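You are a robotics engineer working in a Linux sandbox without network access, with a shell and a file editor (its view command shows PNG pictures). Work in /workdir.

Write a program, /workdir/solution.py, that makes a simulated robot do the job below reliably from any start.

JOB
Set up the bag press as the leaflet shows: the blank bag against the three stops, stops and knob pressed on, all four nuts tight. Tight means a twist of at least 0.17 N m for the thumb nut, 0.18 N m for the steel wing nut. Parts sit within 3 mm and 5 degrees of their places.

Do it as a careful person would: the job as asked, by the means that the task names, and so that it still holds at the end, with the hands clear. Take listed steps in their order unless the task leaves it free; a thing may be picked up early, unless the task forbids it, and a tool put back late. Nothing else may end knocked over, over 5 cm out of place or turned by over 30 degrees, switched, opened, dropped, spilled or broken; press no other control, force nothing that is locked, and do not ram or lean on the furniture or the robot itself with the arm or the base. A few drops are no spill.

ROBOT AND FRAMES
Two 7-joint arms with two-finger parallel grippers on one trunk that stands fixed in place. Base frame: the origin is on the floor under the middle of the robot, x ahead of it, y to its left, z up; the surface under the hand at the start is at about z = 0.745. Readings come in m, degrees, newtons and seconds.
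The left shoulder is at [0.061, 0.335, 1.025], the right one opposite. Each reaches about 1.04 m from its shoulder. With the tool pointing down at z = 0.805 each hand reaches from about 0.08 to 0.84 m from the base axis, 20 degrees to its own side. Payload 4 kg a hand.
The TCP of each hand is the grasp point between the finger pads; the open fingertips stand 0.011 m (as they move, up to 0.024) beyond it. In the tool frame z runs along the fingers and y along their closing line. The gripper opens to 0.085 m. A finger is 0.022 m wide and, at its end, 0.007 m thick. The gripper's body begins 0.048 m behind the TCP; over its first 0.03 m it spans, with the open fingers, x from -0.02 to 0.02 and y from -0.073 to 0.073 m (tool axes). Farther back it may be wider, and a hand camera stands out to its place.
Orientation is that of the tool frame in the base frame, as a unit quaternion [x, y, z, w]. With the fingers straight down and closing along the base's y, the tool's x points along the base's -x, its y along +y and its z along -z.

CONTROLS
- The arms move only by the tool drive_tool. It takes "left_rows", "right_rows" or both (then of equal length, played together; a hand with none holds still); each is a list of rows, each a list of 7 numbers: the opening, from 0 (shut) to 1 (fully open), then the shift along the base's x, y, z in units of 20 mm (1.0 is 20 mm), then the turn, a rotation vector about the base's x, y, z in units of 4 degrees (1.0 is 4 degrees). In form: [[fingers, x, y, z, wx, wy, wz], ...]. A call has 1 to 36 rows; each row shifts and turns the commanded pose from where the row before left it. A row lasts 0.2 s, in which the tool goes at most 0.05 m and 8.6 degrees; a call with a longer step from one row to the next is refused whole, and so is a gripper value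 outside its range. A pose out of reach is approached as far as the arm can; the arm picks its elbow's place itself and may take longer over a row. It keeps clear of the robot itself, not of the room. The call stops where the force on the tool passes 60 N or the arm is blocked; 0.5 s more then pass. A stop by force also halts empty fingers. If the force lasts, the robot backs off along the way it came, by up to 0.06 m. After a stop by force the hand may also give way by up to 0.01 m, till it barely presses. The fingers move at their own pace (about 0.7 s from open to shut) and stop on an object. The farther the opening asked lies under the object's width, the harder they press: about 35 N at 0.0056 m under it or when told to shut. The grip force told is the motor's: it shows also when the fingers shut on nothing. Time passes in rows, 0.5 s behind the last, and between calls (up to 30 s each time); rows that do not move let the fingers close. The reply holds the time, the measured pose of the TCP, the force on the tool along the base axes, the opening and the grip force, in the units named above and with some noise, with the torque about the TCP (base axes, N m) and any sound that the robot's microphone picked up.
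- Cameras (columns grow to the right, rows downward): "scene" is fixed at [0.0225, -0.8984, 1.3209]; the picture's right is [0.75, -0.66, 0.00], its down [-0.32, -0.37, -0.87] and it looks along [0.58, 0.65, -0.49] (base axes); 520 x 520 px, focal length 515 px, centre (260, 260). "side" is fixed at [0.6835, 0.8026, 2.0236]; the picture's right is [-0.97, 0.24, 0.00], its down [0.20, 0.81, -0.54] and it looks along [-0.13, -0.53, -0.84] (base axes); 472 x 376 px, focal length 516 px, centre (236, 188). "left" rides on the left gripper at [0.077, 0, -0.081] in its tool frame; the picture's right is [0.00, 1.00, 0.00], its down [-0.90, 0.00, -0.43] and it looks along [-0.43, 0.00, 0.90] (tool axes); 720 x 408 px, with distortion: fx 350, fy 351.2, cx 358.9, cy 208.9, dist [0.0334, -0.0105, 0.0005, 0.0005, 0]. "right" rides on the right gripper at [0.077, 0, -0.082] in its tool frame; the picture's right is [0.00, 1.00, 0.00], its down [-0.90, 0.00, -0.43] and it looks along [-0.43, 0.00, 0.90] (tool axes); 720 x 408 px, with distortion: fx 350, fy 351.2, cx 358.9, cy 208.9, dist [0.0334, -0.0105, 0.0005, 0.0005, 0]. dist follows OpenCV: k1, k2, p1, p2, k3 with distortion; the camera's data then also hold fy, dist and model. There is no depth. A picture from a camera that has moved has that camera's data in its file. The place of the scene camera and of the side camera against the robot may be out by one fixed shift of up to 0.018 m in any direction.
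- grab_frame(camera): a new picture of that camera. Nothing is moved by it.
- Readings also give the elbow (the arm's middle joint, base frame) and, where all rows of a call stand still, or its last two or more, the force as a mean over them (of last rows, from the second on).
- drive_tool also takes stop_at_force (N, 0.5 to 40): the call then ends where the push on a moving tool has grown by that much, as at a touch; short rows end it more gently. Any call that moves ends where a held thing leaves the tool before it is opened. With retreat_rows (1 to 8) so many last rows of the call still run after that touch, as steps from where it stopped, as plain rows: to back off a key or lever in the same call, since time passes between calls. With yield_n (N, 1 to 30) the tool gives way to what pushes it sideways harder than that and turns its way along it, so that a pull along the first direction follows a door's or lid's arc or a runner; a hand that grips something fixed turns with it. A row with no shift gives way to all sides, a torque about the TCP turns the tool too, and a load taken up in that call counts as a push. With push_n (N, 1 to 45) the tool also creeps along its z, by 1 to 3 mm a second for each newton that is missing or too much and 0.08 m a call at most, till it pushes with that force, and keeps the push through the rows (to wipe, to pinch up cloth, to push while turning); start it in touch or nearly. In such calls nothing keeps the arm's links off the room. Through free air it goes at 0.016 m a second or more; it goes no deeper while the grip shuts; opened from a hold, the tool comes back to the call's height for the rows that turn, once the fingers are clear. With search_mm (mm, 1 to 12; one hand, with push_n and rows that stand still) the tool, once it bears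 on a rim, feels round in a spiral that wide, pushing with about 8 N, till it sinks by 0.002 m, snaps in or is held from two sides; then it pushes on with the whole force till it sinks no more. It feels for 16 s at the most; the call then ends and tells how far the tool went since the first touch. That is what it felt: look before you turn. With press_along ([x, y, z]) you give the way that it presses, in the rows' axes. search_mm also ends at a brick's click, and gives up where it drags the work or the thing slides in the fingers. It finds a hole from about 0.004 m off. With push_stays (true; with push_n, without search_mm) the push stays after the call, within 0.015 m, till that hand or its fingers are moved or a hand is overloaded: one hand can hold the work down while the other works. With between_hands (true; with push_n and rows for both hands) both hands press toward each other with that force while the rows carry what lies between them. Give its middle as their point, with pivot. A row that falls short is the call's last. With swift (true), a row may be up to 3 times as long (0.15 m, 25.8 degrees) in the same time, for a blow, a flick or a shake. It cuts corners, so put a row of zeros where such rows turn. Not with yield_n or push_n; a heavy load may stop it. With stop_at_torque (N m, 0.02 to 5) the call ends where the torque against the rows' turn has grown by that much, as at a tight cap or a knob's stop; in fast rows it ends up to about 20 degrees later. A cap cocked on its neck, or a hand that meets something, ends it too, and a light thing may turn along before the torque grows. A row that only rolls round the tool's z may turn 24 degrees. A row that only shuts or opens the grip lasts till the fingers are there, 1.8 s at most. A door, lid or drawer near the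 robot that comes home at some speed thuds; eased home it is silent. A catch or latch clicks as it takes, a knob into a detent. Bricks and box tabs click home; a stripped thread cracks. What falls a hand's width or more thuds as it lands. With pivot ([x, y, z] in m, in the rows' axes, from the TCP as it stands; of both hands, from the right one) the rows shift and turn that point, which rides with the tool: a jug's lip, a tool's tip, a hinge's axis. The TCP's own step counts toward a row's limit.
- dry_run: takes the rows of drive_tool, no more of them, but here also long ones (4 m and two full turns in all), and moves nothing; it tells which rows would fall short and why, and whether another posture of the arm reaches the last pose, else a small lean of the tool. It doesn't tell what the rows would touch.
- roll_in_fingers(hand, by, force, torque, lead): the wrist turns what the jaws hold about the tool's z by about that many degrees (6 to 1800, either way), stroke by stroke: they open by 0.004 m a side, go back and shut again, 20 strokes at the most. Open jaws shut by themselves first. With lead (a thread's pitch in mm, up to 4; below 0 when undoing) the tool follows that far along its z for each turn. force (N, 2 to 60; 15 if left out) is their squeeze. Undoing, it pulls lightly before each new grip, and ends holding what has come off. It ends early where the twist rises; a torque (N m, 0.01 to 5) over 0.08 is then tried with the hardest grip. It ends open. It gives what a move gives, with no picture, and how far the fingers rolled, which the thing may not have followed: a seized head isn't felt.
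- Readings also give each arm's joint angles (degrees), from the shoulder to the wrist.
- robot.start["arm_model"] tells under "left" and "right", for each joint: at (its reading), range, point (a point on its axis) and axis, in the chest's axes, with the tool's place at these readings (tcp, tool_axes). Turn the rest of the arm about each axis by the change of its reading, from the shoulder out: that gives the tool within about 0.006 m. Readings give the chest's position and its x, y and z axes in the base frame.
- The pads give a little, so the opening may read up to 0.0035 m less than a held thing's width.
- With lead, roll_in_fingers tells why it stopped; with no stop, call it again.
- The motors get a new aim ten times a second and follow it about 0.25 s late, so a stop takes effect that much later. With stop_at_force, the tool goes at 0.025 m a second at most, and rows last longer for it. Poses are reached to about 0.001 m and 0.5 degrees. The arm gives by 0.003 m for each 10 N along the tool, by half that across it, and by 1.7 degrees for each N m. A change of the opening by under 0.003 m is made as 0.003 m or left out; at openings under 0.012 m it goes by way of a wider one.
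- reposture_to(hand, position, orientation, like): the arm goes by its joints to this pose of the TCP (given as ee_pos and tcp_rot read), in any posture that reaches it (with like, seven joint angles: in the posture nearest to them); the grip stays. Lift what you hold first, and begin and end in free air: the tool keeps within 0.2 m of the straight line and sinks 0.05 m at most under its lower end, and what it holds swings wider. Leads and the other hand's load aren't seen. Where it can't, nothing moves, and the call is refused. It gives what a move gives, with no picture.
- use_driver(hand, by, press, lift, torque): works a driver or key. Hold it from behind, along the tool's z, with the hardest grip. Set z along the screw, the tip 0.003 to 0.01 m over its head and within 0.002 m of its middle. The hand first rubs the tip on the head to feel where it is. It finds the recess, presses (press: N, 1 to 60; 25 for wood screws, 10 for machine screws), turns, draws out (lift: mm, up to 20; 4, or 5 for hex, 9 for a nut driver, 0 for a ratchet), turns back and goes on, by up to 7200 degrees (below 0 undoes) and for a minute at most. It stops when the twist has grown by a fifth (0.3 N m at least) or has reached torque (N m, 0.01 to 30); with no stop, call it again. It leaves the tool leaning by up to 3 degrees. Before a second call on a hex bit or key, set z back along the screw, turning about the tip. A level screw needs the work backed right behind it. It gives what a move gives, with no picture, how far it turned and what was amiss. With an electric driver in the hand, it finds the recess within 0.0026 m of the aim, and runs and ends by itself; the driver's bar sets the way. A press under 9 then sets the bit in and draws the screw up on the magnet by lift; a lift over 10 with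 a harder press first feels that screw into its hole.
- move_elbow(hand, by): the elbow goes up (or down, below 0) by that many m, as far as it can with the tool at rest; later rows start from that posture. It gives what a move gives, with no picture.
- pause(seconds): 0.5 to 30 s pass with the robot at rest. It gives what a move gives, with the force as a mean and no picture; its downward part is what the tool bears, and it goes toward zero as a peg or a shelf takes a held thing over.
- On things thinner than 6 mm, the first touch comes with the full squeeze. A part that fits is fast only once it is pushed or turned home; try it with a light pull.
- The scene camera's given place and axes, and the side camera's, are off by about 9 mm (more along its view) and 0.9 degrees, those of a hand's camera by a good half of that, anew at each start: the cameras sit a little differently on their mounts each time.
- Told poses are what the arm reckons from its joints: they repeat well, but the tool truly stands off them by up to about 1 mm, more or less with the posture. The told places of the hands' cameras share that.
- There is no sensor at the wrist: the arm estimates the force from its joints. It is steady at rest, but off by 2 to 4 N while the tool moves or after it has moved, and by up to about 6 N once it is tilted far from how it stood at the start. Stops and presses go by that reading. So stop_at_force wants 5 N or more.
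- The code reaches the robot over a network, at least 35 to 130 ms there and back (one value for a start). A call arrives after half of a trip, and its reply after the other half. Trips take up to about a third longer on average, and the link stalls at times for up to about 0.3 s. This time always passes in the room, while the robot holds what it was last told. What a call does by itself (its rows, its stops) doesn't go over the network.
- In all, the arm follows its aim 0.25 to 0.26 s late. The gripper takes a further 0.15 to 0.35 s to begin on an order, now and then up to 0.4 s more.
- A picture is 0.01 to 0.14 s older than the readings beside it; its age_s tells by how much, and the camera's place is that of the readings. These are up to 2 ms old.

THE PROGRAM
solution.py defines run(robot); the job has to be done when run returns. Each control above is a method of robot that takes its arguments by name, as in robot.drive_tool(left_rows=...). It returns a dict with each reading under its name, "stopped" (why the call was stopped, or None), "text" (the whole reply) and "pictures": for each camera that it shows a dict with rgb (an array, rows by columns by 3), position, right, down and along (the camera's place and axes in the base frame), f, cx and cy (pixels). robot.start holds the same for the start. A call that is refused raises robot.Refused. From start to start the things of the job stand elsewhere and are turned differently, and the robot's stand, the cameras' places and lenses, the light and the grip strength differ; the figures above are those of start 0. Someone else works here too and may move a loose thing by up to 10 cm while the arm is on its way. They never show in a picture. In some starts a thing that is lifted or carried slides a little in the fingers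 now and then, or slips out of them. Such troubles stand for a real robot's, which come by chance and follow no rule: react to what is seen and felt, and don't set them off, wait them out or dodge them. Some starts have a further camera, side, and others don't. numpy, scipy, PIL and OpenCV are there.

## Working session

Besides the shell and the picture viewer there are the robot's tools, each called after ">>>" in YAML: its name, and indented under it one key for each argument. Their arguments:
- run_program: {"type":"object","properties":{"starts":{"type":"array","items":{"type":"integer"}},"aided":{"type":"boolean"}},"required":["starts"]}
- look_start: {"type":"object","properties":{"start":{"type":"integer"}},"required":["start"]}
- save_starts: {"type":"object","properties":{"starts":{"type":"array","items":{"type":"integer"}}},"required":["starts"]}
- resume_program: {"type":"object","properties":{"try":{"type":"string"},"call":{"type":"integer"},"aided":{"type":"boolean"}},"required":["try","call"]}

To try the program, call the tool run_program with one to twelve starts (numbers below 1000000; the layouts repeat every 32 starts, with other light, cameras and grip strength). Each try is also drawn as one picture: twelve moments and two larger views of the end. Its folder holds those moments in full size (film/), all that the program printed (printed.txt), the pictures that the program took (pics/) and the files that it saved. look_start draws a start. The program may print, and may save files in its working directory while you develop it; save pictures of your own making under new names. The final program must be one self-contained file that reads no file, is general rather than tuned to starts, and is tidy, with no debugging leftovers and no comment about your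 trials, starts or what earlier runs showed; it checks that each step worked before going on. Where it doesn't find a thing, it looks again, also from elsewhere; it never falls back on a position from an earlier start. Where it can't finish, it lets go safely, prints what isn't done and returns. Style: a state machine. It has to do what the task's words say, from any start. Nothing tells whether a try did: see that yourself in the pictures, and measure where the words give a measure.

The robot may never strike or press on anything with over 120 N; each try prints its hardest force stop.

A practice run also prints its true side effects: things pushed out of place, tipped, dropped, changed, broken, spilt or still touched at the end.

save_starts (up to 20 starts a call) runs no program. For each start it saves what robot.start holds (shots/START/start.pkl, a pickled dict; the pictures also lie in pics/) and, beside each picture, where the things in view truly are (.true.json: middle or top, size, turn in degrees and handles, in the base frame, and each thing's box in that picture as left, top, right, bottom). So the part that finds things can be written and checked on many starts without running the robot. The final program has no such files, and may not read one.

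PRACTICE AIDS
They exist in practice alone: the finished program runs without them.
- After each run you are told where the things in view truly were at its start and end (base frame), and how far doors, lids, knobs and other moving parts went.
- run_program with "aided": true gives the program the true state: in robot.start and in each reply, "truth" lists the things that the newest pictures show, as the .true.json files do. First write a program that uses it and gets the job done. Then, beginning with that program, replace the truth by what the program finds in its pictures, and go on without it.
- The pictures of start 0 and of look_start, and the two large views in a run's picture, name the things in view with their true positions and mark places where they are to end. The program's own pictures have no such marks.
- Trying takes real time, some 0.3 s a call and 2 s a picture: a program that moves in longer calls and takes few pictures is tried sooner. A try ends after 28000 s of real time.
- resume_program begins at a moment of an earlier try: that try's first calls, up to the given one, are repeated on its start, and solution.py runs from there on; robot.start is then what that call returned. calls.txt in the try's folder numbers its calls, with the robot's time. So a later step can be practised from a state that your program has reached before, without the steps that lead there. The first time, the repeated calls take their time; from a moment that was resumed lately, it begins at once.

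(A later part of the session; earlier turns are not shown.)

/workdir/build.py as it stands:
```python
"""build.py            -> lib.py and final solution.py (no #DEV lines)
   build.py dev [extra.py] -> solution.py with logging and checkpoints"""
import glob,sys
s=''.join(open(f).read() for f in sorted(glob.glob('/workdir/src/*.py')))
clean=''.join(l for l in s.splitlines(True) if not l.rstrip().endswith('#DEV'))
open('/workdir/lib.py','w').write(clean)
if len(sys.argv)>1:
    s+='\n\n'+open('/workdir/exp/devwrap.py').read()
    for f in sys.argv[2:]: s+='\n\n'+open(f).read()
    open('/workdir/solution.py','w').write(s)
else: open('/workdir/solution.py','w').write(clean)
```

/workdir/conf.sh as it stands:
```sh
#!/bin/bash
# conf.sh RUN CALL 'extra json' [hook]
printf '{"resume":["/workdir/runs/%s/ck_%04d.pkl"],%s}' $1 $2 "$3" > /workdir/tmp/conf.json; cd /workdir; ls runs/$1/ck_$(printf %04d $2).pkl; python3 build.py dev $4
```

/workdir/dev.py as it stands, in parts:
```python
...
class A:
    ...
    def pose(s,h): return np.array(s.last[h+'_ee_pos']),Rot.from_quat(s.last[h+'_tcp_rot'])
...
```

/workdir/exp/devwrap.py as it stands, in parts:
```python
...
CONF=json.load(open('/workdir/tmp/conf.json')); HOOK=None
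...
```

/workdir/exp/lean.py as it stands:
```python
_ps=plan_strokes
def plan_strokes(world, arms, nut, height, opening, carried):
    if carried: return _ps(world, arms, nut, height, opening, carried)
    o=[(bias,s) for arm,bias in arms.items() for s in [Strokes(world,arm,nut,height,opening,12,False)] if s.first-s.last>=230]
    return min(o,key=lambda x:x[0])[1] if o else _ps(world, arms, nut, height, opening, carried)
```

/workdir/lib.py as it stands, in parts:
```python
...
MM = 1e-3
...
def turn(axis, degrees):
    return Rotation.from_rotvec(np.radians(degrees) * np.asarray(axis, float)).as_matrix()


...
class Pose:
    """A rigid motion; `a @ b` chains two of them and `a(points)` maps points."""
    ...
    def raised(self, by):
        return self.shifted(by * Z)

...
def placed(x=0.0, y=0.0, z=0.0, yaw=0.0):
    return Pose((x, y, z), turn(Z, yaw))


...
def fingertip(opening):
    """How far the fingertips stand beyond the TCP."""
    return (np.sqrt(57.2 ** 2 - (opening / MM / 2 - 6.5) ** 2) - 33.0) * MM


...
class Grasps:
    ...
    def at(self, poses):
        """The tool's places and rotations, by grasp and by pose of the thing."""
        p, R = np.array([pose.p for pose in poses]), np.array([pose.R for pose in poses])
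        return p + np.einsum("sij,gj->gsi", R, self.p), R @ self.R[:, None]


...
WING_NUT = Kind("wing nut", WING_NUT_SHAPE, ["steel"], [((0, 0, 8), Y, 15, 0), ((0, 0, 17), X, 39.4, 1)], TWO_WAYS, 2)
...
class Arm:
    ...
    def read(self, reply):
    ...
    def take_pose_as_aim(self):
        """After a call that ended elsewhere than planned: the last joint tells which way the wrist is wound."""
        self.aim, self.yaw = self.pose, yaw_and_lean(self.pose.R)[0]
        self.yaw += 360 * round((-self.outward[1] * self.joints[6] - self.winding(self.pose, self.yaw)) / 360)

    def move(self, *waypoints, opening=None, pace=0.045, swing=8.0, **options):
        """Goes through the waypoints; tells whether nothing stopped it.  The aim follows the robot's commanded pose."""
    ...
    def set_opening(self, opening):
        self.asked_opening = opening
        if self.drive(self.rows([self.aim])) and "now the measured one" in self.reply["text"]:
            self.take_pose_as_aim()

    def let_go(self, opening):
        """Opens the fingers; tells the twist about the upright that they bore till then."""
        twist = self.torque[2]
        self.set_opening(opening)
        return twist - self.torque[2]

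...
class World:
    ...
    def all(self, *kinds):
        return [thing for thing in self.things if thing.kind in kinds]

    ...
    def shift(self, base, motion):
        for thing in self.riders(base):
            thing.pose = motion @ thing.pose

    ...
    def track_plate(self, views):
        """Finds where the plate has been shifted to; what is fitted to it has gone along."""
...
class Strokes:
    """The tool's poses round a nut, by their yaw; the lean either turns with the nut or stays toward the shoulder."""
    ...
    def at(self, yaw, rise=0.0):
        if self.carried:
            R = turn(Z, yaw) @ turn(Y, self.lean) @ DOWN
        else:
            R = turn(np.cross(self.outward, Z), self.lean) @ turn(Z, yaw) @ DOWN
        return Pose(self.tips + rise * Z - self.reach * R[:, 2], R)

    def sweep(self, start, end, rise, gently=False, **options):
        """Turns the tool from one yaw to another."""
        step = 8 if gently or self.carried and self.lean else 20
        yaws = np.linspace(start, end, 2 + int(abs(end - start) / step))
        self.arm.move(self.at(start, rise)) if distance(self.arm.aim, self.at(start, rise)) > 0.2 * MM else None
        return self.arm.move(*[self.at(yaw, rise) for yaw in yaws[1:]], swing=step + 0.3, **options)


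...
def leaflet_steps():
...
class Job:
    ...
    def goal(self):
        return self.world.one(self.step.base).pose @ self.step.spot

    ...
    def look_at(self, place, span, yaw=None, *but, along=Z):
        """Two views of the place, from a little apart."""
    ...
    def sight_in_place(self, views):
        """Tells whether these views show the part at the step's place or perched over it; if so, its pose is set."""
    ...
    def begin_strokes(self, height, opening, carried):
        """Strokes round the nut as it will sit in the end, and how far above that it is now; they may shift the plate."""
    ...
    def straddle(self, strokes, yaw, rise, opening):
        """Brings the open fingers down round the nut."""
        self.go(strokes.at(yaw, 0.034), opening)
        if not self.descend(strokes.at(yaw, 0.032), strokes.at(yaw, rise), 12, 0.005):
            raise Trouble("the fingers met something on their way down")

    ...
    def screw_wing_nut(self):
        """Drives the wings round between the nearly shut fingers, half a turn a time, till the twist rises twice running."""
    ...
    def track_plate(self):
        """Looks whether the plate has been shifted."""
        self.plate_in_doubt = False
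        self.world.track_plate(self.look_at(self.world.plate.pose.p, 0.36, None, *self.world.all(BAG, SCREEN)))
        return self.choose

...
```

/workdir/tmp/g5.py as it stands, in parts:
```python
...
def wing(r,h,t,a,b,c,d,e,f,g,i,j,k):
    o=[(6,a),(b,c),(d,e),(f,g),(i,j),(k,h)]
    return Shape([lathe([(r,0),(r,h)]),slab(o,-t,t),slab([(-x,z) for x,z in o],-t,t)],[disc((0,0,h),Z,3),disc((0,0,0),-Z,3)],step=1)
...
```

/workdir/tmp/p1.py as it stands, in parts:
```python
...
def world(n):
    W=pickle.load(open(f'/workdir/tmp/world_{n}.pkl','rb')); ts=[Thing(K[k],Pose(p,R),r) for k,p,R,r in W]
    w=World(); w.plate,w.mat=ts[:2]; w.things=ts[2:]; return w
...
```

>>> run_program:
  starts: [366,367,368,363,375,371,372]

```text
start 366: the program ran to its end; ended at 702 s after 314 calls; force stops 0; side effects: none; picture: runs/057_start366/film.png
truly, at the start (base frame, m): screen rest middle [0.694, -0.135, 0.765], turned -109.0 degrees; screen rest middle [0.799, -0.348, 0.765], turned -81.0 degrees; hinge block middle [0.756, -0.133, 0.764], turned -12.0 degrees; hinge block middle [0.757, -0.409, 0.762], turned -57.0 degrees; hinge bar middle [0.738, 0.382, 0.776], turned -90.0 degrees; hinge keeper middle [0.603, -0.202, 0.758], turned 16.0 degrees; hinge keeper middle [0.887, -0.268, 0.758], turned 26.0 degrees; flat paper bag middle [0.804, 0.39, 0.815], turned -90.0 degrees; small printing screen middle [0.571, 0.399, 0.768], turned 1.0 degrees; clamp jaw middle [0.629, -0.282, 0.759], turned -90.0 degrees; clamp jaw middle [0.629, -0.344, 0.759], turned -90.0 degrees; small squeegee middle [0.797, -0.24, 0.789], turned -90.0 degrees; register stop middle [0.51, -0.145, 0.763], turned -90.0 degrees; register stop middle [0.473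, -0.179, 0.763], turned 8.0 degrees; register stop middle [0.519, -0.285, 0.763], turned -128.0 degrees; thumb nut middle [0.599, -0.12, 0.762], turned 30.0 degrees
truly, at the end (base frame, m): screen rest middle [0.55, 0.153, 0.783], turned -90.0 degrees; screen rest middle [0.55, -0.013, 0.783], turned -90.0 degrees; hinge block middle [0.766, 0.189, 0.782], turned -93.0 degrees; hinge block middle [0.765, -0.048, 0.782], turned -90.0 degrees; hinge bar middle [0.74, 0.072, 0.794], turned -90.0 degrees; hinge keeper middle [0.603, -0.202, 0.758], turned 16.0 degrees; hinge keeper middle [0.887, -0.268, 0.758], turned 26.0 degrees; flat paper bag middle [0.688, 0.05, 0.796], turned -88.0 degrees; small printing screen middle [0.646, 0.072, 0.789], turned -90.0 degrees; clamp jaw middle [0.629, -0.282, 0.759], turned -90.0 degrees; clamp jaw middle [0.629, -0.344, 0.759], turned -90.0 degrees; small squeegee middle [0.797, -0.24, 0.789], turned -90.0 degrees; register stop middle [0.51, -0.145, 0.763], turned -90.0 degrees; register stop middle [0.473, -0.179, 0.763], turned 8.0 degrees; register stop middle [0.519, -0.285, 0.763], turned -128.0 degrees; thumb nut middle [0.536, -0.108, 0.762], turned 34.0 degrees
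screen: it does not sit at its place
bag: it does not lie flat on the plate
bag: it does not lie flat on the plate
bag: no hand can take the bag
bag: no hand can take the bag
bag: no hand can take the bag
bag: no hand can take the bag
bag: no hand can take the bag
bag: no hand can take the bag
Not done: bag, jaw, jaw, wing nut, wing nut
left 5 t 702 real 949 calls 314

start 367: the program ran to its end; ended at 813 s after 321 calls; force stops 1, the hardest at 73 N; side effects: none; picture: runs/057_start367/film.png
truly, at the start (base frame, m): screen rest middle [0.652, -0.207, 0.765], turned -95.0 degrees; screen rest middle [0.693, -0.427, 0.765], turned -154.0 degrees; hinge block middle [0.696, -0.279, 0.764], turned -106.0 degrees; hinge block middle [0.763, -0.456, 0.764], turned 171.0 degrees; hinge bar middle [0.88, 0.336, 0.776], turned 96.0 degrees; hinge keeper middle [0.762, -0.231, 0.758], turned -155.0 degrees; hinge keeper middle [0.525, -0.505, 0.757], turned -62.0 degrees; flat paper bag middle [0.804, 0.29, 0.815], turned -90.0 degrees; small printing screen middle [0.595, 0.282, 0.768], turned -90.0 degrees; clamp jaw middle [0.629, -0.382, 0.759], turned -90.0 degrees; clamp jaw middle [0.629, -0.444, 0.759], turned -90.0 degrees; small squeegee middle [0.833, -0.444, 0.787], turned -72.0 degrees; register stop middle [0.514, -0.227, 0.763], turned -163.0 degrees; register stop middle [0.485, -0.279, 0.763], turned 83.0 degrees; register stop middle [0.536, -0.354, 0.763], turned -179.0 degrees; thumb nut middle [0.578, -0.225, 0.762], turned -69.0 degrees
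truly, at the end (base frame, m): screen rest middle [0.55, 0.054, 0.783], turned -90.0 degrees; screen rest middle [0.55, -0.113, 0.783], turned -90.0 degrees; hinge block middle [0.765, 0.088, 0.782], turned -90.0 degrees; hinge block middle [0.766, -0.149, 0.782], turned -87.0 degrees; hinge bar middle [0.74, -0.032, 0.794], turned -90.0 degrees; hinge keeper middle [0.762, -0.231, 0.758], turned -155.0 degrees; hinge keeper middle [0.525, -0.505, 0.757], turned -62.0 degrees; flat paper bag middle [0.695, -0.041, 0.807], turned -90.0 degrees; small printing screen middle [0.646, -0.03, 0.789], turned -91.0 degrees; clamp jaw middle [0.629, -0.382, 0.759], turned -90.0 degrees; clamp jaw middle [0.629, -0.444, 0.759], turned -90.0 degrees; small squeegee middle [0.833, -0.444, 0.787], turned -72.0 degrees; register stop middle [0.514, -0.227, 0.763], turned -163.0 degrees; register stop middle [0.485, -0.279, 0.763], turned 83.0 degrees; register stop middle [0.536, -0.354, 0.763], turned -179.0 degrees; thumb nut middle [0.578, -0.225, 0.762], turned -69.0 degrees
hinge bar: it is not where it was seen
screen: it slipped out of the fingers
bag: it does not lie flat on the plate
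bag: it does not lie flat on the plate
bag: no hand can take the bag
bag: no hand can take the bag
bag: no hand can take the bag
bag: no hand can take the bag
bag: no hand can take the bag
left 5 t 813 real 1190 calls 321

start 368: the program ran to its end; ended at 1273 s after 613 calls; force stops 0; side effects: none; picture: runs/057_start368/film.png
truly, at the start (base frame, m): screen rest middle [0.71, -0.352, 0.765], turned 91.0 degrees; screen rest middle [0.79, -0.398, 0.765], turned 140.0 degrees; hinge block middle [0.696, -0.192, 0.764], turned -23.0 degrees; hinge block middle [0.64, -0.275, 0.764], turned 138.0 degrees; hinge bar middle [0.738, 0.332, 0.776], turned -90.0 degrees; hinge keeper middle [0.867, -0.355, 0.758], turned 147.0 degrees; hinge keeper middle [0.897, -0.274, 0.758], turned 93.0 degrees; flat paper bag middle [0.804, 0.34, 0.815], turned -90.0 degrees; small printing screen middle [0.578, 0.357, 0.768], turned -68.0 degrees; clamp jaw middle [0.629, -0.332, 0.759], turned -90.0 degrees; clamp jaw middle [0.629, -0.394, 0.759], turned -90.0 degrees; small squeegee middle [0.775, -0.228, 0.787], turned -127.0 degrees; register stop middle [0.51, -0.195, 0.763], turned -90.0 degrees; register stop middle [0.507, -0.236, 0.763], turned 95.0 degrees; register stop middle [0.51, -0.293, 0.763], turned 121.0 degrees; thumb nut middle [0.567, -0.21, 0.762], turned 24.0 degrees
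truly, at the end (base frame, m): screen rest middle [0.546, 0.098, 0.783], turned -94.0 degrees; screen rest middle [0.533, -0.068, 0.783], turned -94.0 degrees; hinge block middle [0.763, 0.116, 0.782], turned -95.0 degrees; hinge block middle [0.744, -0.119, 0.782], turned -95.0 degrees; hinge bar middle [0.728, 0.002, 0.794], turned -95.0 degrees; hinge keeper middle [0.867, -0.355, 0.758], turned 147.0 degrees; hinge keeper middle [0.897, -0.274, 0.758], turned 93.0 degrees; flat paper bag middle [0.804, 0.34, 0.815], turned -90.0 degrees; small printing screen middle [0.635, 0.009, 0.789], turned -95.0 degrees; clamp jaw middle [0.736, 0.057, 0.795], turned -95.0 degrees; clamp jaw middle [0.727, -0.053, 0.795], turned -95.0 degrees; small squeegee middle [0.775, -0.228, 0.787], turned -127.0 degrees; register stop middle [0.51, -0.195, 0.763], turned -90.0 degrees; register stop middle [0.507, -0.236, 0.763], turned 95.0 degrees; register stop middle [0.51, -0.293, 0.763], turned 121.0 degrees; thumb nut middle [0.567, -0.21, 0.762], turned 24.0 degrees
wing nut: it slipped out of the fingers
wing nut: it does not get tight
The bag press is set up.
left 0 t 1273 real 1674 calls 613

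start 363: the program ran to its end; ended at 3847 s after 1133 calls; force stops 0; side effects: none; picture: runs/057_start363/film.png
truly, at the start (base frame, m): screen rest middle [0.867, -0.384, 0.765], turned -110.0 degrees; screen rest middle [0.515, -0.566, 0.761], turned 151.0 degrees; hinge block middle [0.742, -0.282, 0.764], turned 47.0 degrees; hinge block middle [0.664, -0.27, 0.764], turned -167.0 degrees; hinge bar middle [0.738, 0.232, 0.776], turned -90.0 degrees; hinge keeper middle [0.745, -0.536, 0.758], turned 33.0 degrees; hinge keeper middle [0.698, -0.427, 0.758], turned 39.0 degrees; flat paper bag middle [0.804, 0.24, 0.815], turned -90.0 degrees; small printing screen middle [0.562, 0.303, 0.768], turned -105.0 degrees; clamp jaw middle [0.629, -0.432, 0.759], turned -90.0 degrees; clamp jaw middle [0.629, -0.494, 0.759], turned -90.0 degrees; small squeegee middle [0.797, -0.39, 0.789], turned -90.0 degrees; register stop middle [0.5, -0.29, 0.763], turned -157.0 degrees; register stop middle [0.467, -0.345, 0.763], turned -167.0 degrees; register stop middle [0.51, -0.384, 0.763], turned 114.0 degrees; thumb nut middle [0.597, -0.274, 0.762], turned 8.0 degrees
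truly, at the end (base frame, m): screen rest middle [0.555, -0.009, 0.783], turned -97.0 degrees; screen rest middle [0.533, -0.173, 0.783], turned -97.0 degrees; hinge block middle [0.772, -0.003, 0.782], turned -98.0 degrees; hinge block middle [0.74, -0.238, 0.782], turned -95.0 degrees; hinge bar middle [0.731, -0.119, 0.796], turned -98.0 degrees; hinge keeper middle [0.745, -0.536, 0.758], turned 33.0 degrees; hinge keeper middle [0.698, -0.427, 0.758], turned 39.0 degrees; flat paper bag middle [0.804, 0.24, 0.815], turned -90.0 degrees; small printing screen middle [0.637, -0.108, 0.8], turned -97.0 degrees; clamp jaw middle [0.742, -0.064, 0.797], turned -98.0 degrees; clamp jaw middle [0.727, -0.174, 0.797], turned -97.0 degrees; small squeegee middle [0.797, -0.39, 0.789], turned -90.0 degrees; register stop middle [0.5, -0.29, 0.763], turned -157.0 degrees; register stop middle [0.467, -0.345, 0.763], turned -167.0 degrees; register stop middle [0.51, -0.384, 0.763], turned 114.0 degrees; thumb nut middle [0.597, -0.274, 0.762], turned 8.0 degrees
wing nut: the wings lie across the fingers
wing nut: it does not get tight
wing nut: it is not where it was seen
left 1 t 3847 real 4807 calls 1133

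start 375: the program ran to its end; ended at 981 s after 486 calls; force stops 0; side effects: none; picture: runs/057_start375/film.png
truly, at the start (base frame, m): screen rest middle [0.829, -0.552, 0.765], turned 175.0 degrees; screen rest middle [0.774, -0.332, 0.765], turned -148.0 degrees; hinge block middle [0.638, -0.388, 0.764], turned 53.0 degrees; hinge block middle [0.899, -0.428, 0.764], turned 127.0 degrees; hinge bar middle [0.738, 0.182, 0.776], turned -90.0 degrees; hinge keeper middle [0.758, -0.442, 0.758], turned -176.0 degrees; hinge keeper middle [0.744, -0.562, 0.758], turned 36.0 degrees; flat paper bag middle [0.804, 0.19, 0.815], turned -90.0 degrees; small printing screen middle [0.595, 0.182, 0.768], turned -90.0 degrees; clamp jaw middle [0.629, -0.482, 0.759], turned -90.0 degrees; clamp jaw middle [0.629, -0.544, 0.759], turned -90.0 degrees; small squeegee middle [0.881, -0.484, 0.787], turned 173.0 degrees; register stop middle [0.487, -0.364, 0.763], turned -70.0 degrees; register stop middle [0.47, -0.433, 0.763], turned -15.0 degrees; register stop middle [0.471, -0.513, 0.763], turned 7.0 degrees; thumb nut middle [0.567, -0.345, 0.762], turned -90.0 degrees
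truly, at the end (base frame, m): screen rest middle [0.55, -0.213, 0.783], turned -90.0 degrees; screen rest middle [0.551, -0.047, 0.783], turned -90.0 degrees; hinge block middle [0.766, -0.012, 0.782], turned -90.0 degrees; hinge block middle [0.766, -0.248, 0.782], turned -87.0 degrees; hinge bar middle [0.74, -0.132, 0.794], turned -90.0 degrees; hinge keeper middle [0.758, -0.442, 0.758], turned -176.0 degrees; hinge keeper middle [0.744, -0.562, 0.758], turned 36.0 degrees; flat paper bag middle [0.804, 0.19, 0.815], turned -90.0 degrees; small printing screen middle [0.647, -0.132, 0.789], turned -90.0 degrees; clamp jaw middle [0.744, -0.077, 0.795], turned -89.0 degrees; clamp jaw middle [0.743, -0.187, 0.795], turned -90.0 degrees; small squeegee middle [0.669, -0.371, 0.787], turned -150.0 degrees; register stop middle [0.487, -0.364, 0.763], turned -70.0 degrees; register stop middle [0.47, -0.433, 0.763], turned -15.0 degrees; register stop middle [0.471, -0.513, 0.763], turned 7.0 degrees; thumb nut middle [0.567, -0.345, 0.762], turned -90.0 degrees
hinge block: no hand can take the hinge block
The bag press is set up.
left 0 t 981 real 1116 calls 486

start 371: the program ran to its end; ended at 971 s after 481 calls; force stops 0; side effects: none; picture: runs/057_start371/film.png
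truly, at the start (base frame, m): screen rest middle [0.608, -0.178, 0.765], turned -97.0 degrees; screen rest middle [0.434, -0.447, 0.765], turned 152.0 degrees; hinge block middle [0.535, -0.243, 0.764], turned 161.0 degrees; hinge block middle [0.299, -0.074, 0.76], turned -177.0 degrees; hinge bar middle [0.588, 0.332, 0.776], turned -90.0 degrees; hinge keeper middle [0.739, -0.29, 0.758], turned -68.0 degrees; hinge keeper middle [0.591, -0.374, 0.758], turned -130.0 degrees; flat paper bag middle [0.654, 0.34, 0.815], turned -90.0 degrees; small printing screen middle [0.445, 0.332, 0.768], turned -90.0 degrees; clamp jaw middle [0.479, -0.332, 0.759], turned -90.0 degrees; clamp jaw middle [0.479, -0.394, 0.759], turned -90.0 degrees; small squeegee middle [0.663, -0.418, 0.787], turned 67.0 degrees; register stop middle [0.351, -0.225, 0.763], turned -94.0 degrees; register stop middle [0.336, -0.285, 0.763], turned 173.0 degrees; register stop middle [0.339, -0.344, 0.763], turned 108.0 degrees; thumb nut middle [0.417, -0.195, 0.762], turned -90.0 degrees
truly, at the end (base frame, m): screen rest middle [0.399, 0.101, 0.783], turned -91.0 degrees; screen rest middle [0.395, -0.065, 0.783], turned -91.0 degrees; hinge block middle [0.615, 0.131, 0.782], turned -91.0 degrees; hinge block middle [0.608, -0.106, 0.782], turned -91.0 degrees; hinge bar middle [0.585, 0.012, 0.794], turned -92.0 degrees; hinge keeper middle [0.739, -0.29, 0.758], turned -68.0 degrees; hinge keeper middle [0.591, -0.374, 0.758], turned -130.0 degrees; flat paper bag middle [0.654, 0.34, 0.815], turned -90.0 degrees; small printing screen middle [0.492, 0.016, 0.789], turned -92.0 degrees; clamp jaw middle [0.59, 0.067, 0.795], turned -92.0 degrees; clamp jaw middle [0.587, -0.043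, 0.795], turned -92.0 degrees; small squeegee middle [0.663, -0.418, 0.787], turned 67.0 degrees; register stop middle [0.351, -0.225, 0.763], turned -94.0 degrees; register stop middle [0.336, -0.285, 0.763], turned 173.0 degrees; register stop middle [0.339, -0.344, 0.763], turned 108.0 degrees; thumb nut middle [0.417, -0.195, 0.762], turned -90.0 degrees
wing nut: the wings lie across the fingers
The bag press is set up.
left 0 t 970 real 1183 calls 481

start 372: the program ran to its end; ended at 1597 s after 640 calls; force stops 0; side effects: press wing0 is still touched; press wing1 is still touched; picture: runs/057_start372/film.png
truly, at the start (base frame, m): screen rest middle [0.332, -0.391, 0.765], turned -38.0 degrees; screen rest middle [0.322, -0.166, 0.765], turned 116.0 degrees; hinge block middle [0.577, -0.203, 0.764], turned 116.0 degrees; hinge block middle [0.466, -0.109, 0.764], turned 84.0 degrees; hinge bar middle [0.588, 0.382, 0.776], turned -90.0 degrees; hinge keeper middle [0.65, -0.361, 0.758], turned -54.0 degrees; hinge keeper middle [0.564, -0.135, 0.758], turned -111.0 degrees; flat paper bag middle [0.654, 0.39, 0.815], turned -90.0 degrees; small printing screen middle [0.404, 0.448, 0.768], turned -97.0 degrees; clamp jaw middle [0.479, -0.282, 0.759], turned -90.0 degrees; clamp jaw middle [0.479, -0.344, 0.759], turned -90.0 degrees; small squeegee middle [0.742, -0.243, 0.787], turned 26.0 degrees; register stop middle [0.364, -0.119, 0.763], turned 134.0 degrees; register stop middle [0.372, -0.231, 0.763], turned 61.0 degrees; register stop middle [0.323, -0.269, 0.763], turned -140.0 degrees; thumb nut middle [0.406, -0.121, 0.762], turned -12.0 degrees
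truly, at the end (base frame, m): screen rest middle [0.404, 0.106, 0.783], turned -98.0 degrees; screen rest middle [0.379, -0.059, 0.783], turned -99.0 degrees; hinge block middle [0.622, 0.108, 0.782], turned -99.0 degrees; hinge block middle [0.586, -0.126, 0.782], turned -96.0 degrees; hinge bar middle [0.578, -0.006, 0.794], turned -99.0 degrees; hinge keeper middle [0.65, -0.361, 0.758], turned -54.0 degrees; hinge keeper middle [0.562, -0.163, 0.758], turned -99.0 degrees; flat paper bag middle [0.654, 0.39, 0.815], turned -90.0 degrees; small printing screen middle [0.485, 0.007, 0.789], turned -99.0 degrees; clamp jaw middle [0.591, 0.047, 0.795], turned -99.0 degrees; clamp jaw middle [0.574, -0.061, 0.795], turned -98.0 degrees; small squeegee middle [0.742, -0.243, 0.787], turned 26.0 degrees; register stop middle [0.363, -0.13, 0.763], turned 132.0 degrees; register stop middle [0.372, -0.231, 0.763], turned 61.0 degrees; register stop middle [0.323, -0.269, 0.763], turned -140.0 degrees; thumb nut middle [0.402, -0.139, 0.762], turned -21.0 degrees
rest: the plate is not where it was seen
hinge block: it slipped out of the fingers
hinge block: it slipped out of the fingers
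hinge bar: it does not go down
wing nut: it does not get tight
wing nut: it does not go down
wing nut: it does not go down
wing nut: it is not where it was seen
wing nut: it does not go down
left 2 t 1597 real 1999 calls 640
```

```bash
cd /workdir; for s in 368 371; do echo == $s; sed -n '/^screw_wing_nut/,$p' runs/057_start$s/log.txt | grep -v "^      [a-z' ]* \[" | cut -c1-170 | head -120; done
```

```text
== 368
screw_wing_nut wing nut #303 t564 v54 left
   strokes left 12 139.6 -180.4 5.9
   stroke 5.9 -0.295 -165.4 [0.468 -0.736 0.045] [0.6 -1.4 -0.1] [-0.2 -0.13 -0.05] 
      twist 0.04
   stroke 5.5 49.6 -165.4 [-0.432 -0.736 -0.394] [2.0 0.8 1.9] [-0.28 0.16 -0.04] 
      twist -0.02
   stroke 5.0 49.6 -165.4 [0.368 -1.236 -0.794] [1.4 -0.1 1.5] [-0.23 0.03 -0.11] 
      twist 0.02
   stroke 4.5 49.6 -165.4 [-0.232 -0.836 -0.494] [1.3 -0.6 0] [-0.09 0.14 -0.02] 
      twist 0.09
   stroke 4.0 49.6 -165.4 [0.468 -0.436 -0.694] [1.6 -1.1 0.5] [-0.1 0.16 -0.05] 
      twist 0
   stroke 3.5 49.6 -165.4 [-0.032 -0.636 -0.394] [2.4 0.1 0.8] [-0.23 0.15 -0.23] 
      twist -0.08
   stroke 3.0 49.6 -165.4 [0.368 -0.336 -0.494] [2.1 -0.5 0.2] [-0.16 0.16 -0.04] 
      twist 0
   stroke 2.5 49.6 -165.4 [0.368 -0.736 -0.294] [3.3 -0.2 1.4] [-0.27 0.26 -0.06] 
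      twist 0.16
   stroke 1.996 49.6 -165.4 [-0.332 0.064 -1.294] [2.1 0.8 0.3] [-0.2 0.17 -0.08] 
      twist 0.03
   stroke 1.496 49.6 -165.4 [0.768 -0.536 -0.194] [2.8 0.3 1.2] [-0.25 0.22 -0.09] 
      twist 0.06
   stroke 0.996 49.6 -165.4 [0.268 -0.836 -0.894] [1.7 -0.7 -0.5] [0.01 0 -0.09] 
      twist 0.01
   stroke 0.496 49.6 -165.4 [0.368 -0.736 -0.794] [1.4 -0.6 0.9] [-0.09 0.18 -0.12] 
      twist 0.01
   stroke -0.004 49.6 -59.1 [0 0 0] [2.0 0.2 1] [-0.07 0.21 -0.06] stopped in row 15 (left hand): the torque grew by the amount
      on -0.19 0.02
      on -0.01 0.02
      on -0.07 0.02
      on 0.55 0.017
      twist 0.77
   stroke -0.242 -36.1 -80.0 [0 0 0] [-2.2 1.6 0.5] [0.01 0.03 0.15] stopped in row 8 (left hand): the torque grew by the amount 
   STOPPED stopped in row 1 (left hand): the held thing left the tool
      on 0.06 0.023
      on 0.65 0.023
      twist 0.76
choose wing nut #379 t734 v54 left
track_plate wing nut #379 t734 v54 left
   move_elbow 0.022
   plate [-0.058 -2.2 -0] 0.016 (1.158)
choose wing nut #384 t739 v54 left
inspect wing nut #384 t739 v54 left
   inspect wing nut ([0.523 0.421 1.528] [0.573 -0.349 0.761] 98.5 90.0 0.907)
plan wing nut #389 t750 v55 right
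   transfer right STAGE 2.6 w 39.4 pick [0.594 -0.346 0.778] 8.5 [-3.8 25.7 0] put [0.582 -0.363 0.778] 68.5 [52.1 -20.5 0]
grasp wing nut #389 t750 v55 right
   pregrasp [0.424 0.066 -0] [0 -0 -0.204] (118.9 162.6) 0.718
   gripped 0.039 0.039 [0.167 0.444 1.492]
   STOPPED stopped in row 4 (right hand): the held thing left the tool
   TROUBLE it slipped out of the fingers
recover wing nut #395 t762 v56 right
choose wing nut #395 t762 v56 right
inspect wing nut #395 t762 v56 right
   inspect wing nut ([10.6 3.2 -2.9] [0.584 -0.348 0.759] 111.7 94.0 0.851)
plan wing nut #399 t767 v57 right
   transfer right STAGE 14.8 w 38.1 pick [0.603 -0.34 0.778] 21.7 [-9.6 24.2 0] put [0.594 -0.362 0.777] 81.7 [59.4 -8.7 0]
grasp wing nut #399 t767 v57 right
   pregrasp [-2.3 -0.884 0] [0 -0 -0.296] (99.1 167.6) 0.581
   gripped 0.038 0.038 [0.1 -0.558 1.375]
carry wing nut #405 t799 v58 right
   move_elbow 0.041
   held ([-1.605 0.005 -0.001] [-0 0.001 0]) ([1.415 -0.021 -4.0] [0.002 4.2 -0.002]) (0.4 0.706)
set_down wing nut #408 t806 v59 right
   set down [-0.206 0.436 1.364] None
choose wing nut #412 t812 v59 right
inspect wing nut #412 t812 v59 right
   move_elbow 0.023
   inspect wing nut ([1.235 -0.945 -2.4] [0.598 -0.344 0.754] 11.5 0 1.088)
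plan wing nut #417 t820 v60 right
   transfer right final 1.777 w 15.0 pick [0.594 -0.344 0.783] 11.5 [1.993 -9.8 0] put [0.748 -0.035 0.833] 0.022 [0.004 -10.0 0]
grasp wing nut #417 t820 v60 right
   pregrasp [-0.351 0.22 0] [0 0 -0.492] (89.0 139.7) 0.624
   gripped 0.015 0.015 [0.911 0.436 -0.1]
carry wing nut #423 t829 v61 right
   held ([-1.105 -0.003 -0.001] [-0 0 0]) ([-0.611 -0.003 -0.66] [-0.001 0.012 0.001]) (0.63 0.641)
   base [-2.1 2.3 0] 0.991
seat wing nut #425 t832 v63 right
   seat [-0.558 -0.843 6.5] [-0.353 0.016 0.062] [1.5 -0.1 0.2] stopped in row 8 (right hand): the force on the to
fasten wing nut #430 t840 v63 right
screw_wing_nut wing nut #430 t840 v63 right
   strokes right 12 183.6 -136.4 6.5
   MISS [-0.375 1.075 3.8] [0.174 -0.354 -0.428] [1.3 -0.5 0] 
   stroke 6.5 180.1 -121.4 [-0.975 0.075 -1.301] [3.3 -0.5 -1.2] [0.03 0.09 -0.11] 
      twist 0.04
   stroke 5.8 93.6 -121.4 [-0.875 0.475 -1.361] [2.9 -1.5 -0.2] [0.16 0.24 -0.06] 
      twist 0.03
   stroke 5.3 93.6 -121.4 [-0.675 -0.825 -2.1] [2.4 0.2 0] [-0.11 0.16 -0.08] 
      twist 0.04
   stroke 4.8 93.6 -121.4 [-0.875 -0.725 -0.961] [2.6 -1.6 -1.2] [0.14 0.14 0.01] 
      twist 0.05
   stroke 4.3 93.6 -121.4 [-0.675 -0.625 -1.161] [3.2 -0.4 -1.1] [-0.18 0.18 -0.06] 
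      twist 0
   stroke 3.8 93.6 -121.4 [-0.875 -0.025 -1.161] [3.2 -0.4 0.9] [-0.03 0.24 -0.05] 
      twist 0.03
   stroke 3.3 93.6 -121.4 [-0.675 -1.025 -1.561] [3.1 -1 -0.3] [-0.07 0.13 -0.07] 
      twist 0.09
   stroke 2.8 93.6 -121.4 [-1.275 -0.325 -2.2] [4.3 -1.9 -0.5] [0.24 0.38 -0.05] 
      twist 0.04
   stroke 2.3 93.6 -121.4 [-0.575 0.375 -1.561] [3.3 -0.9 -0.2] [0.01 0.31 -0.13] 
      twist 0.06
   stroke 1.764 93.6 -121.4 [-0.575 -0.225 -1.561] [3.9 -1.6 0.2] [0.13 0.23 0.09] 
      twist 0.02
   stroke 1.264 93.6 -121.4 [-1.075 0.175 -1.261] [3.3 -1.3 0.2] [0.19 0.01 0.01] 
      twist 0.03
   stroke 0.764 93.6 -70.8 [0 0 0] [2.5 -0.4 -0.6] [0.05 0.26 -0.11] stopped in row 22 (right hand): the torque grew by the amoun
   MISS [-3.0 4.5 -1.761] [-0.05 0.177 0.512] [-0.6 1.9 -1.7] 
      on 0.23 0.022
   MISS [-2.7 5.1 -1.561] [-0.025 0.09 0.631] [0.2 3.4 -1.8] 
      on 0.3 0.022
   MISS [-1.975 5.7 -1.361] [0.076 0.238 0.624] [0.3 4.0 -2.0] 
      on 0.26 0.022
   MISS [-2.1 6.4 -1.461] [0.124 -0.193 0.748] [1.3 4.5 -2.2] 
      on 0.22 0.023
   MISS [-1.875 6.7 -1.361] [0.237 -0.06 0.663] [1.4 6.1 -1] 
      on 0.28 0.023
      twist 0.3
   stroke 0.362 129.2 -121.4 [-0.075 0.075 -0.56] [1.4 -1.1 -0.1] [0.15 0.24 0] 
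      twist 0.08
   stroke -0.236 93.6 -121.4 [0.525 -0.725 0.002] [2.3 -1.8 -0.4] [0.08 0.11 -0.14] 
== 371
screw_wing_nut wing nut #261 t493 v45 right
   strokes right 12 197.3 -122.7 6.8
   move_elbow 0.026
   stroke 6.8 179.7 -107.7 [0.957 -0.307 -0.201] [1.1 0.5 1.1] [-0.02 0.08 0.01] 
      twist 0.02
   stroke 6.1 107.3 -107.7 [0.857 -0.007 0] [0.4 0.7 1.1] [-0.11 0.04 -0.04] 
      twist 0.01
   stroke 5.6 107.3 -107.7 [0.957 -0.507 0.4] [0.5 0.8 2.2] [-0.14 0.05 -0.04] 
      twist -0.05
   stroke 5.1 107.3 -107.7 [0.857 -0.307 -0.3] [1.2 1.2 1.4] [-0.05 0.1 -0.02] 
      twist -0.01
   stroke 4.6 107.3 -107.7 [0.857 -0.607 -0.1] [0.3 1.1 1.3] [-0.13 -0.02 -0.08] 
      twist 0.03
   stroke 4.1 107.3 -107.7 [0.857 -0.607 -0.3] [1 0.3 0.2] [0.01 0.11 -0.01] 
      twist 0.08
   stroke 3.6 107.3 -107.7 [1.157 0.193 -0.4] [-0.4 1.9 -0.5] [-0.14 0.06 0.04] 
      twist 0.03
   stroke 3.1 107.3 -107.7 [1.157 -0.007 -0.5] [1 1.8 0.8] [-0.16 0.16 -0.01] 
      twist 0.02
   stroke 2.6 107.3 -107.7 [0.757 0.193 -0.4] [1.7 1.3 1.5] [-0.22 0.17 -0.16] 
      twist 0.04
   stroke 2.1 107.3 -107.7 [0.957 0.393 -0.3] [0.8 1.4 0] [-0.06 0.1 -0.12] 
      twist -0.01
   stroke 1.602 107.3 -107.7 [0.857 0.093 -0.5] [0 1.9 0.3] [-0.21 0.11 -0.08] 
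      twist 0.02
   stroke 1.102 107.3 -68.5 [0 0 0] [-0.8 1.9 2.2] [-0.16 0.31 0.3] stopped in row 24 (right hand): the torque grew by the amoun
   STOPPED stopped in row 1 (right hand): the held thing left the tool
      on -0.09 0.022
   MISS [2.1 -2.1 0.1] [-0.306 -0.001 0.83] [4.7 -1.1 -0.5] 
      on 0.37 0.022
   MISS [2.3 -2.4 0.1] [-0.365 -0.097 1.263] [5.8 -1.4 0.7] 
      on 0.54 0.023
      twist 0.72
   stroke 0.683 136.8 100.6 [0 0 0] [-2.2 4.6 1.2] [-0.16 0.22 -0.02] stopped in row 6 (right hand): the torque grew by the amount
   MISS [-2.4 3.0 -0.482] [0.358 -0.029 -0.084] [-3.7 8.9 1] 
      on 0.14 0.02
      on -0.16 0.026
   STOPPED stopped in row 1 (right hand): the held thing left the tool
      on 0.41 0.023
   MISS [4.0 -4.4 1.018] [-0.372 -0.411 0.337] [3.9 -4.3 2.1] 
      on 0.27 0.023
   MISS [3.8 -4.6 1.018] [-0.563 -0.211 0.645] [5.2 -4.2 2.4] 
      on 0.4 0.024
      twist 0.53
choose wing nut #336 t664 v45 right
track_plate wing nut #336 t664 v45 right
   move_elbow 0.058
   plate [0.876 -1.773 0] 0.318 (1.007)
choose wing nut #341 t670 v45 right
inspect wing nut #341 t670 v45 right
   inspect wing nut ([0.855 -0.079 0.806] [0.524 -0.446 0.762] 162.4 94.5 0.849)
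plan wing nut #345 t678 v46 right
   transfer right STAGE 3.3 w 39.0 pick [0.53 -0.428 0.778] 72.4 [-19.1 6.1 0] put [0.478 -0.373 0.777] 102.4 [57.2 12.5 -0]
grasp wing nut #345 t678 v46 right
   pregrasp [0.348 -0.088 -0] [-0 -0 -0.537] (66.4 163.9) 0.398
   gripped 0.039 0.039 [0.165 -0.059 1.009]
carry wing nut #351 t706 v47 right
   move_elbow 0.047
   held ([0.693 0.005 0] [-0 -0.001 0]) ([-0.37 0.001 1.584] [-0.001 -1.498 -0]) (0.364 0.405)
set_down wing nut #354 t712 v48 right
   set down [-0.488 0.383 0.309] None
choose wing nut #358 t717 v48 right
inspect wing nut #358 t717 v48 right
   inspect wing nut ([1.444 -3.0 -2.0] [0.476 -0.361 0.754] 12.6 0 1.003)
plan wing nut #362 t721 v49 right
   transfer right final 0.626 w 15.0 pick [0.476 -0.361 0.784] 12.6 [0 -0 0] put [0.599 -0.036 0.833] -0.042 [-0 0 0]
grasp wing nut #362 t721 v49 right
   pregrasp [0.095 -1.069 0] [-0 0 -0.428] (92.4 122.8) 0.734
   gripped 0.015 0.015 [0.012 0.248 0.209]
carry wing nut #368 t732 v50 right
   move_elbow 0.027
   held ([-0.065 0.003 -0] [0 -0.001 0]) ([0.348 0.004 -0.569] [0.001 -0.008 0.002]) (0.613 0.612)
   base [-0.915 1.846 0] 0.93
seat wing nut #371 t737 v52 right
   seat [-0.378 0.075 6.4] [0.115 0.001 0.156] [-0.2 1.7 1.1] stopped in row 10 (right hand): the force on the t
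fasten wing nut #376 t746 v52 right
screw_wing_nut wing nut #376 t746 v52 right
   strokes right 12 189.3 -130.7 6.4
   stroke 6.4 180.1 -115.7 [-0.29 -0.615 -0.698] [0.4 1.2 1.5] [-0.16 0.13 -0.17] 
      twist 0.01
   stroke 5.7 99.3 -115.7 [0.31 -0.115 -0.073] [1.3 0.4 1.5] [0 0.01 -0.14] 
      twist 0.05
   stroke 5.2 99.3 -115.7 [0.01 -0.915 -0.773] [2.1 0.5 -0.1] [-0.07 0.04 -0.02] 
      twist 0.01
   stroke 4.7 99.3 -115.7 [0.11 -1.015 -0.573] [1.9 1.6 2.5] [-0.24 0.2 0.08] 
      twist 0.04
   stroke 4.2 99.3 -115.7 [0.31 -0.615 -0.573] [2.1 1.1 2.0] [-0.24 0.16 -0.1] 
      twist 0.02
   stroke 3.7 99.3 -115.7 [0.51 -0.715 -0.473] [1.1 0.7 2.0] [-0.15 0.02 -0.02] 
      twist 0.03
   stroke 3.2 99.3 -115.7 [-0.29 -1.015 -0.273] [1.3 0 0.1] [0.1 0.11 -0.15] 
      twist 0.08
   stroke 2.7 99.3 -115.7 [0.01 -0.715 -0.673] [1.9 0.1 0.1] [0.04 0.22 -0.03] 
      twist 0.02
   stroke 2.2 99.3 -115.7 [-0.19 -0.315 -0.573] [0.7 0.7 -0.5] [0.02 -0.01 0.02] 
      twist -0.01
   stroke 1.675 99.3 -115.7 [0.51 -0.515 -0.373] [3.1 1.3 1] [-0.2 0.33 -0.06] 
      twist 0.05
   stroke 1.175 99.3 -115.7 [0.01 -0.815 -0.673] [2.7 0.4 0.8] [-0.03 0.23 -0.18] 
      twist 0.02
   MISS [2.4 9.0 3.6] [1.121 -0.332 0.576] [5.7 13.4 1.7] 
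   stroke 0.675 99.3 -115.7 [2.4 9.0 3.6] [5.7 13.4 1.7] [0.05 0.02 0.05] 
      twist 0.12
   STOPPED stopped in row 7 (right hand): the held thing left the tool
   stroke 0.175 99.3 51.2 [0 0 0] [-0.3 3.7 0.3] [-0.01 0.11 -0.03] stopped in row 7 (right hand): the held thing left the tool;
   MISS [3.4 7.7 4.1] [0.75 -0.799 0.497] [9.7 13.4 2.0] 
      on 0.16 0.021
   MISS [3.2 6.6 4.8] [0.773 -0.829 0.453] [9.3 13.6 3.0] 
      on 0.16 0.021
   MISS [4.2 7.2 5.0] [0.425 -0.904 0.568] [11.2 13.6 3.8] 
      on 0.17 0.021
   MISS [5.2 7.4 5.2] [0.833 -1.054 0.749] [11.1 14.5 3.5] 
      on 0.21 0.021
   MISS [5.2 6.5 5.5] [0.489 -0.999 0.438] [11.1 12.9 4.0] 
      on 0.17 0.021
      twist 0.29
   TROUBLE the wings lie across the fingers
recover wing nut #448 t915 v52 right
choose wing nut #450 t918 v52 right
track_plate wing nut #450 t918 v52 right
```

```bash
cd /workdir && grep -n "^fasten\|^screw_wing\|^choose" runs/057_start371/log.txt | tail -8; cat > exp/wing.py <<'E'
W=dict(tips=10,depth=0,gap=20,lean=0,dir=0)
def plan_strokes(world, arms, nut, height, opening, carried):
    arm=[a for a in arms if a.side=='right'][0]
    s=Strokes(world,arm,nut,10*MM,opening,0,False)
    s.lean=W['lean']; s.outward=turn(Z,W['dir'])@X
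    s.tips=nut.pose.p+(W['tips']+W['depth'])*MM*Z; s.reach=fingertip(0.022)-W['depth']*MM
    return s
def tighten(self,ecc):
    gap=W['gap']*MM; off=np.degrees(np.arctan(W['gap']/22)-np.arcsin(1.7/np.hypot(11,W['gap']/2)))
    strokes, rise = self.begin_strokes(10 * MM, 0.047, False); rise=0; strokes.tips=strokes.tips+ecc
    arm, wings, last, tight = self.arm, self.thing.pose.yaw, strokes.last + 15, 0
    entry=lambda: strokes.first - (strokes.first - wings) % 180
    yaw = entry(); self.straddle(strokes, yaw, rise, 0.03); out=[]
    for n in range(3):
        arm.set_opening(gap); lags=[]; ops=[]
        if arm.opening > 0.026: out.append('across'); arm.set_opening(0.047); break
        through = strokes.sweep(yaw, last, 0, True, stop_at_torque=0.4)
        def note(): lags.append(np.linalg.norm((arm.pose.p-strokes.at(arm.yaw).p)[:2])/MM); ops.append(arm.opening/MM)
        note()
        for _ in range(0 if through else 5):
            if arm.torque[2] < 0.42: arm.move(strokes.at(arm.yaw - 3, 0)); note()
        wings, twist = arm.yaw + off, arm.let_go(0.047)
        out.append((round(wings%180),round(twist,2),round(max(lags),1),round(min(ops)),round(max(ops))))
        tight = tight + 1 if twist > 0.26 else 0
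        if tight == 2 or max(lags)>5: break
        strokes.sweep(arm.yaw, entry(), 0); yaw = entry()
    arm.move(arm.aim.raised(0.04), pace=0.015)
    return tight,out
def find(self):
    for k in range(2):
        if self.sight_in_place(self.look_at(self.thing.place,0.17,None,self.thing)): return True
        self.track_plate()
def loosen(self):
    W.update(tips=10,depth=0,lean=0)
    strokes,_=self.begin_strokes(10*MM,0.047,False); arm=self.arm; wings=self.thing.pose.yaw
    yaw=strokes.last+20+(wings-strokes.last-20)%180
    self.straddle(strokes,yaw,0,0.03); arm.set_opening(0.018); strokes.sweep(yaw,yaw+32+60,0,True); arm.set_opening(0.047); arm.move(arm.aim.raised(0.04), pace=0.015)
    self.thing.pose=self.thing.pose@placed(yaw=60)
def HOOK(job):
    rng=np.random.default_rng(CONF.get('seed',0))
    if CONF.get('first'):
        W.update(tips=10,depth=0,lean=0); job.screw_wing_nut()
    for d,e in CONF['cases']:
        for tips,depth,gap,lean in CONF['configs']:
            if time.time()-_S['t0']>CONF['real']: return 'end'
            try:
                if not find(job): print('lost'); return 'end'
                p=job.goal.p-job.thing.pose.p; job.world.shift(job.world.plate,Pose(-p*(1,1,0)))
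                loosen(job)
                W.update(tips=tips,depth=depth,gap=gap,lean=lean,dir=d)
                print((tips,depth,gap,lean),d,e,*tighten(job,np.r_[e,0]*MM))
            except Trouble as t:
                print('trouble',t); job.arm.take_pose_as_aim(); job.arm.set_opening(0.047); job.arm.move(job.arm.aim.raised(0.04),pace=0.015)
    return 'end'
E
ls runs/057_start371/ck_03*; ./conf.sh 057_start371 336 '"real":2400,"troubles":99,"keep_steps":1' exp/wing.py; sed -n '/^choose wing nut #336/,+3p' runs/057_start371/log.txt
```

```text
263:choose wing nut #358 t717 v48 right
277:fasten wing nut #376 t746 v52 right
278:screw_wing_nut wing nut #376 t746 v52 right
320:choose wing nut #450 t918 v52 right
324:choose wing nut #455 t923 v52 right
327:fasten wing nut #459 t928 v53 right
328:screw_wing_nut wing nut #459 t928 v53 right
354:choose  #480 t966 v53 right
runs/057_start371/ck_0336.pkl
runs/057_start371/ck_0341.pkl
runs/057_start371/ck_0351.pkl
runs/057_start371/ck_0358.pkl
runs/057_start371/ck_0368.pkl
runs/057_start371/ck_0371.pkl
runs/057_start371/ck_0376.pkl
runs/057_start371/ck_0336.pkl
choose wing nut #336 t664 v45 right
track_plate wing nut #336 t664 v45 right
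   move_elbow 0.058
   plate [0.876 -1.773 0] 0.318 (1.007)
```

```bash
cd /workdir && python3 - <<'E'
s=open('exp/wing.py').read()
s=s.replace("    if CONF.get('first'):\n        W.update(tips=10,depth=0,lean=0); job.screw_wing_nut()\n","    job.steps=[s for s in leaflet_steps() if s.kind is WING_NUT][:1]; job.thing=[t for t in job.world.all(WING_NUT) if t.base][0]; job.thing.base=None\n")
open('exp/wing.py','w').write(s)
E
./conf.sh 057_start371 336 '"real":2400,"troubles":99,"keep_steps":1,"configs":[[10,0,20,12],[9,9,20,12],[9,9,17,12]],"cases":[[0,[0,0]],[45,[0,0]],[90,[0,0]],[135,[0,0]],[0,[1.5,0]],[90,[0,1.5]],[180,[1.5,1]],[270,[-1,1.5]]]' exp/wing.py
```

```text
runs/057_start371/ck_0336.pkl
```

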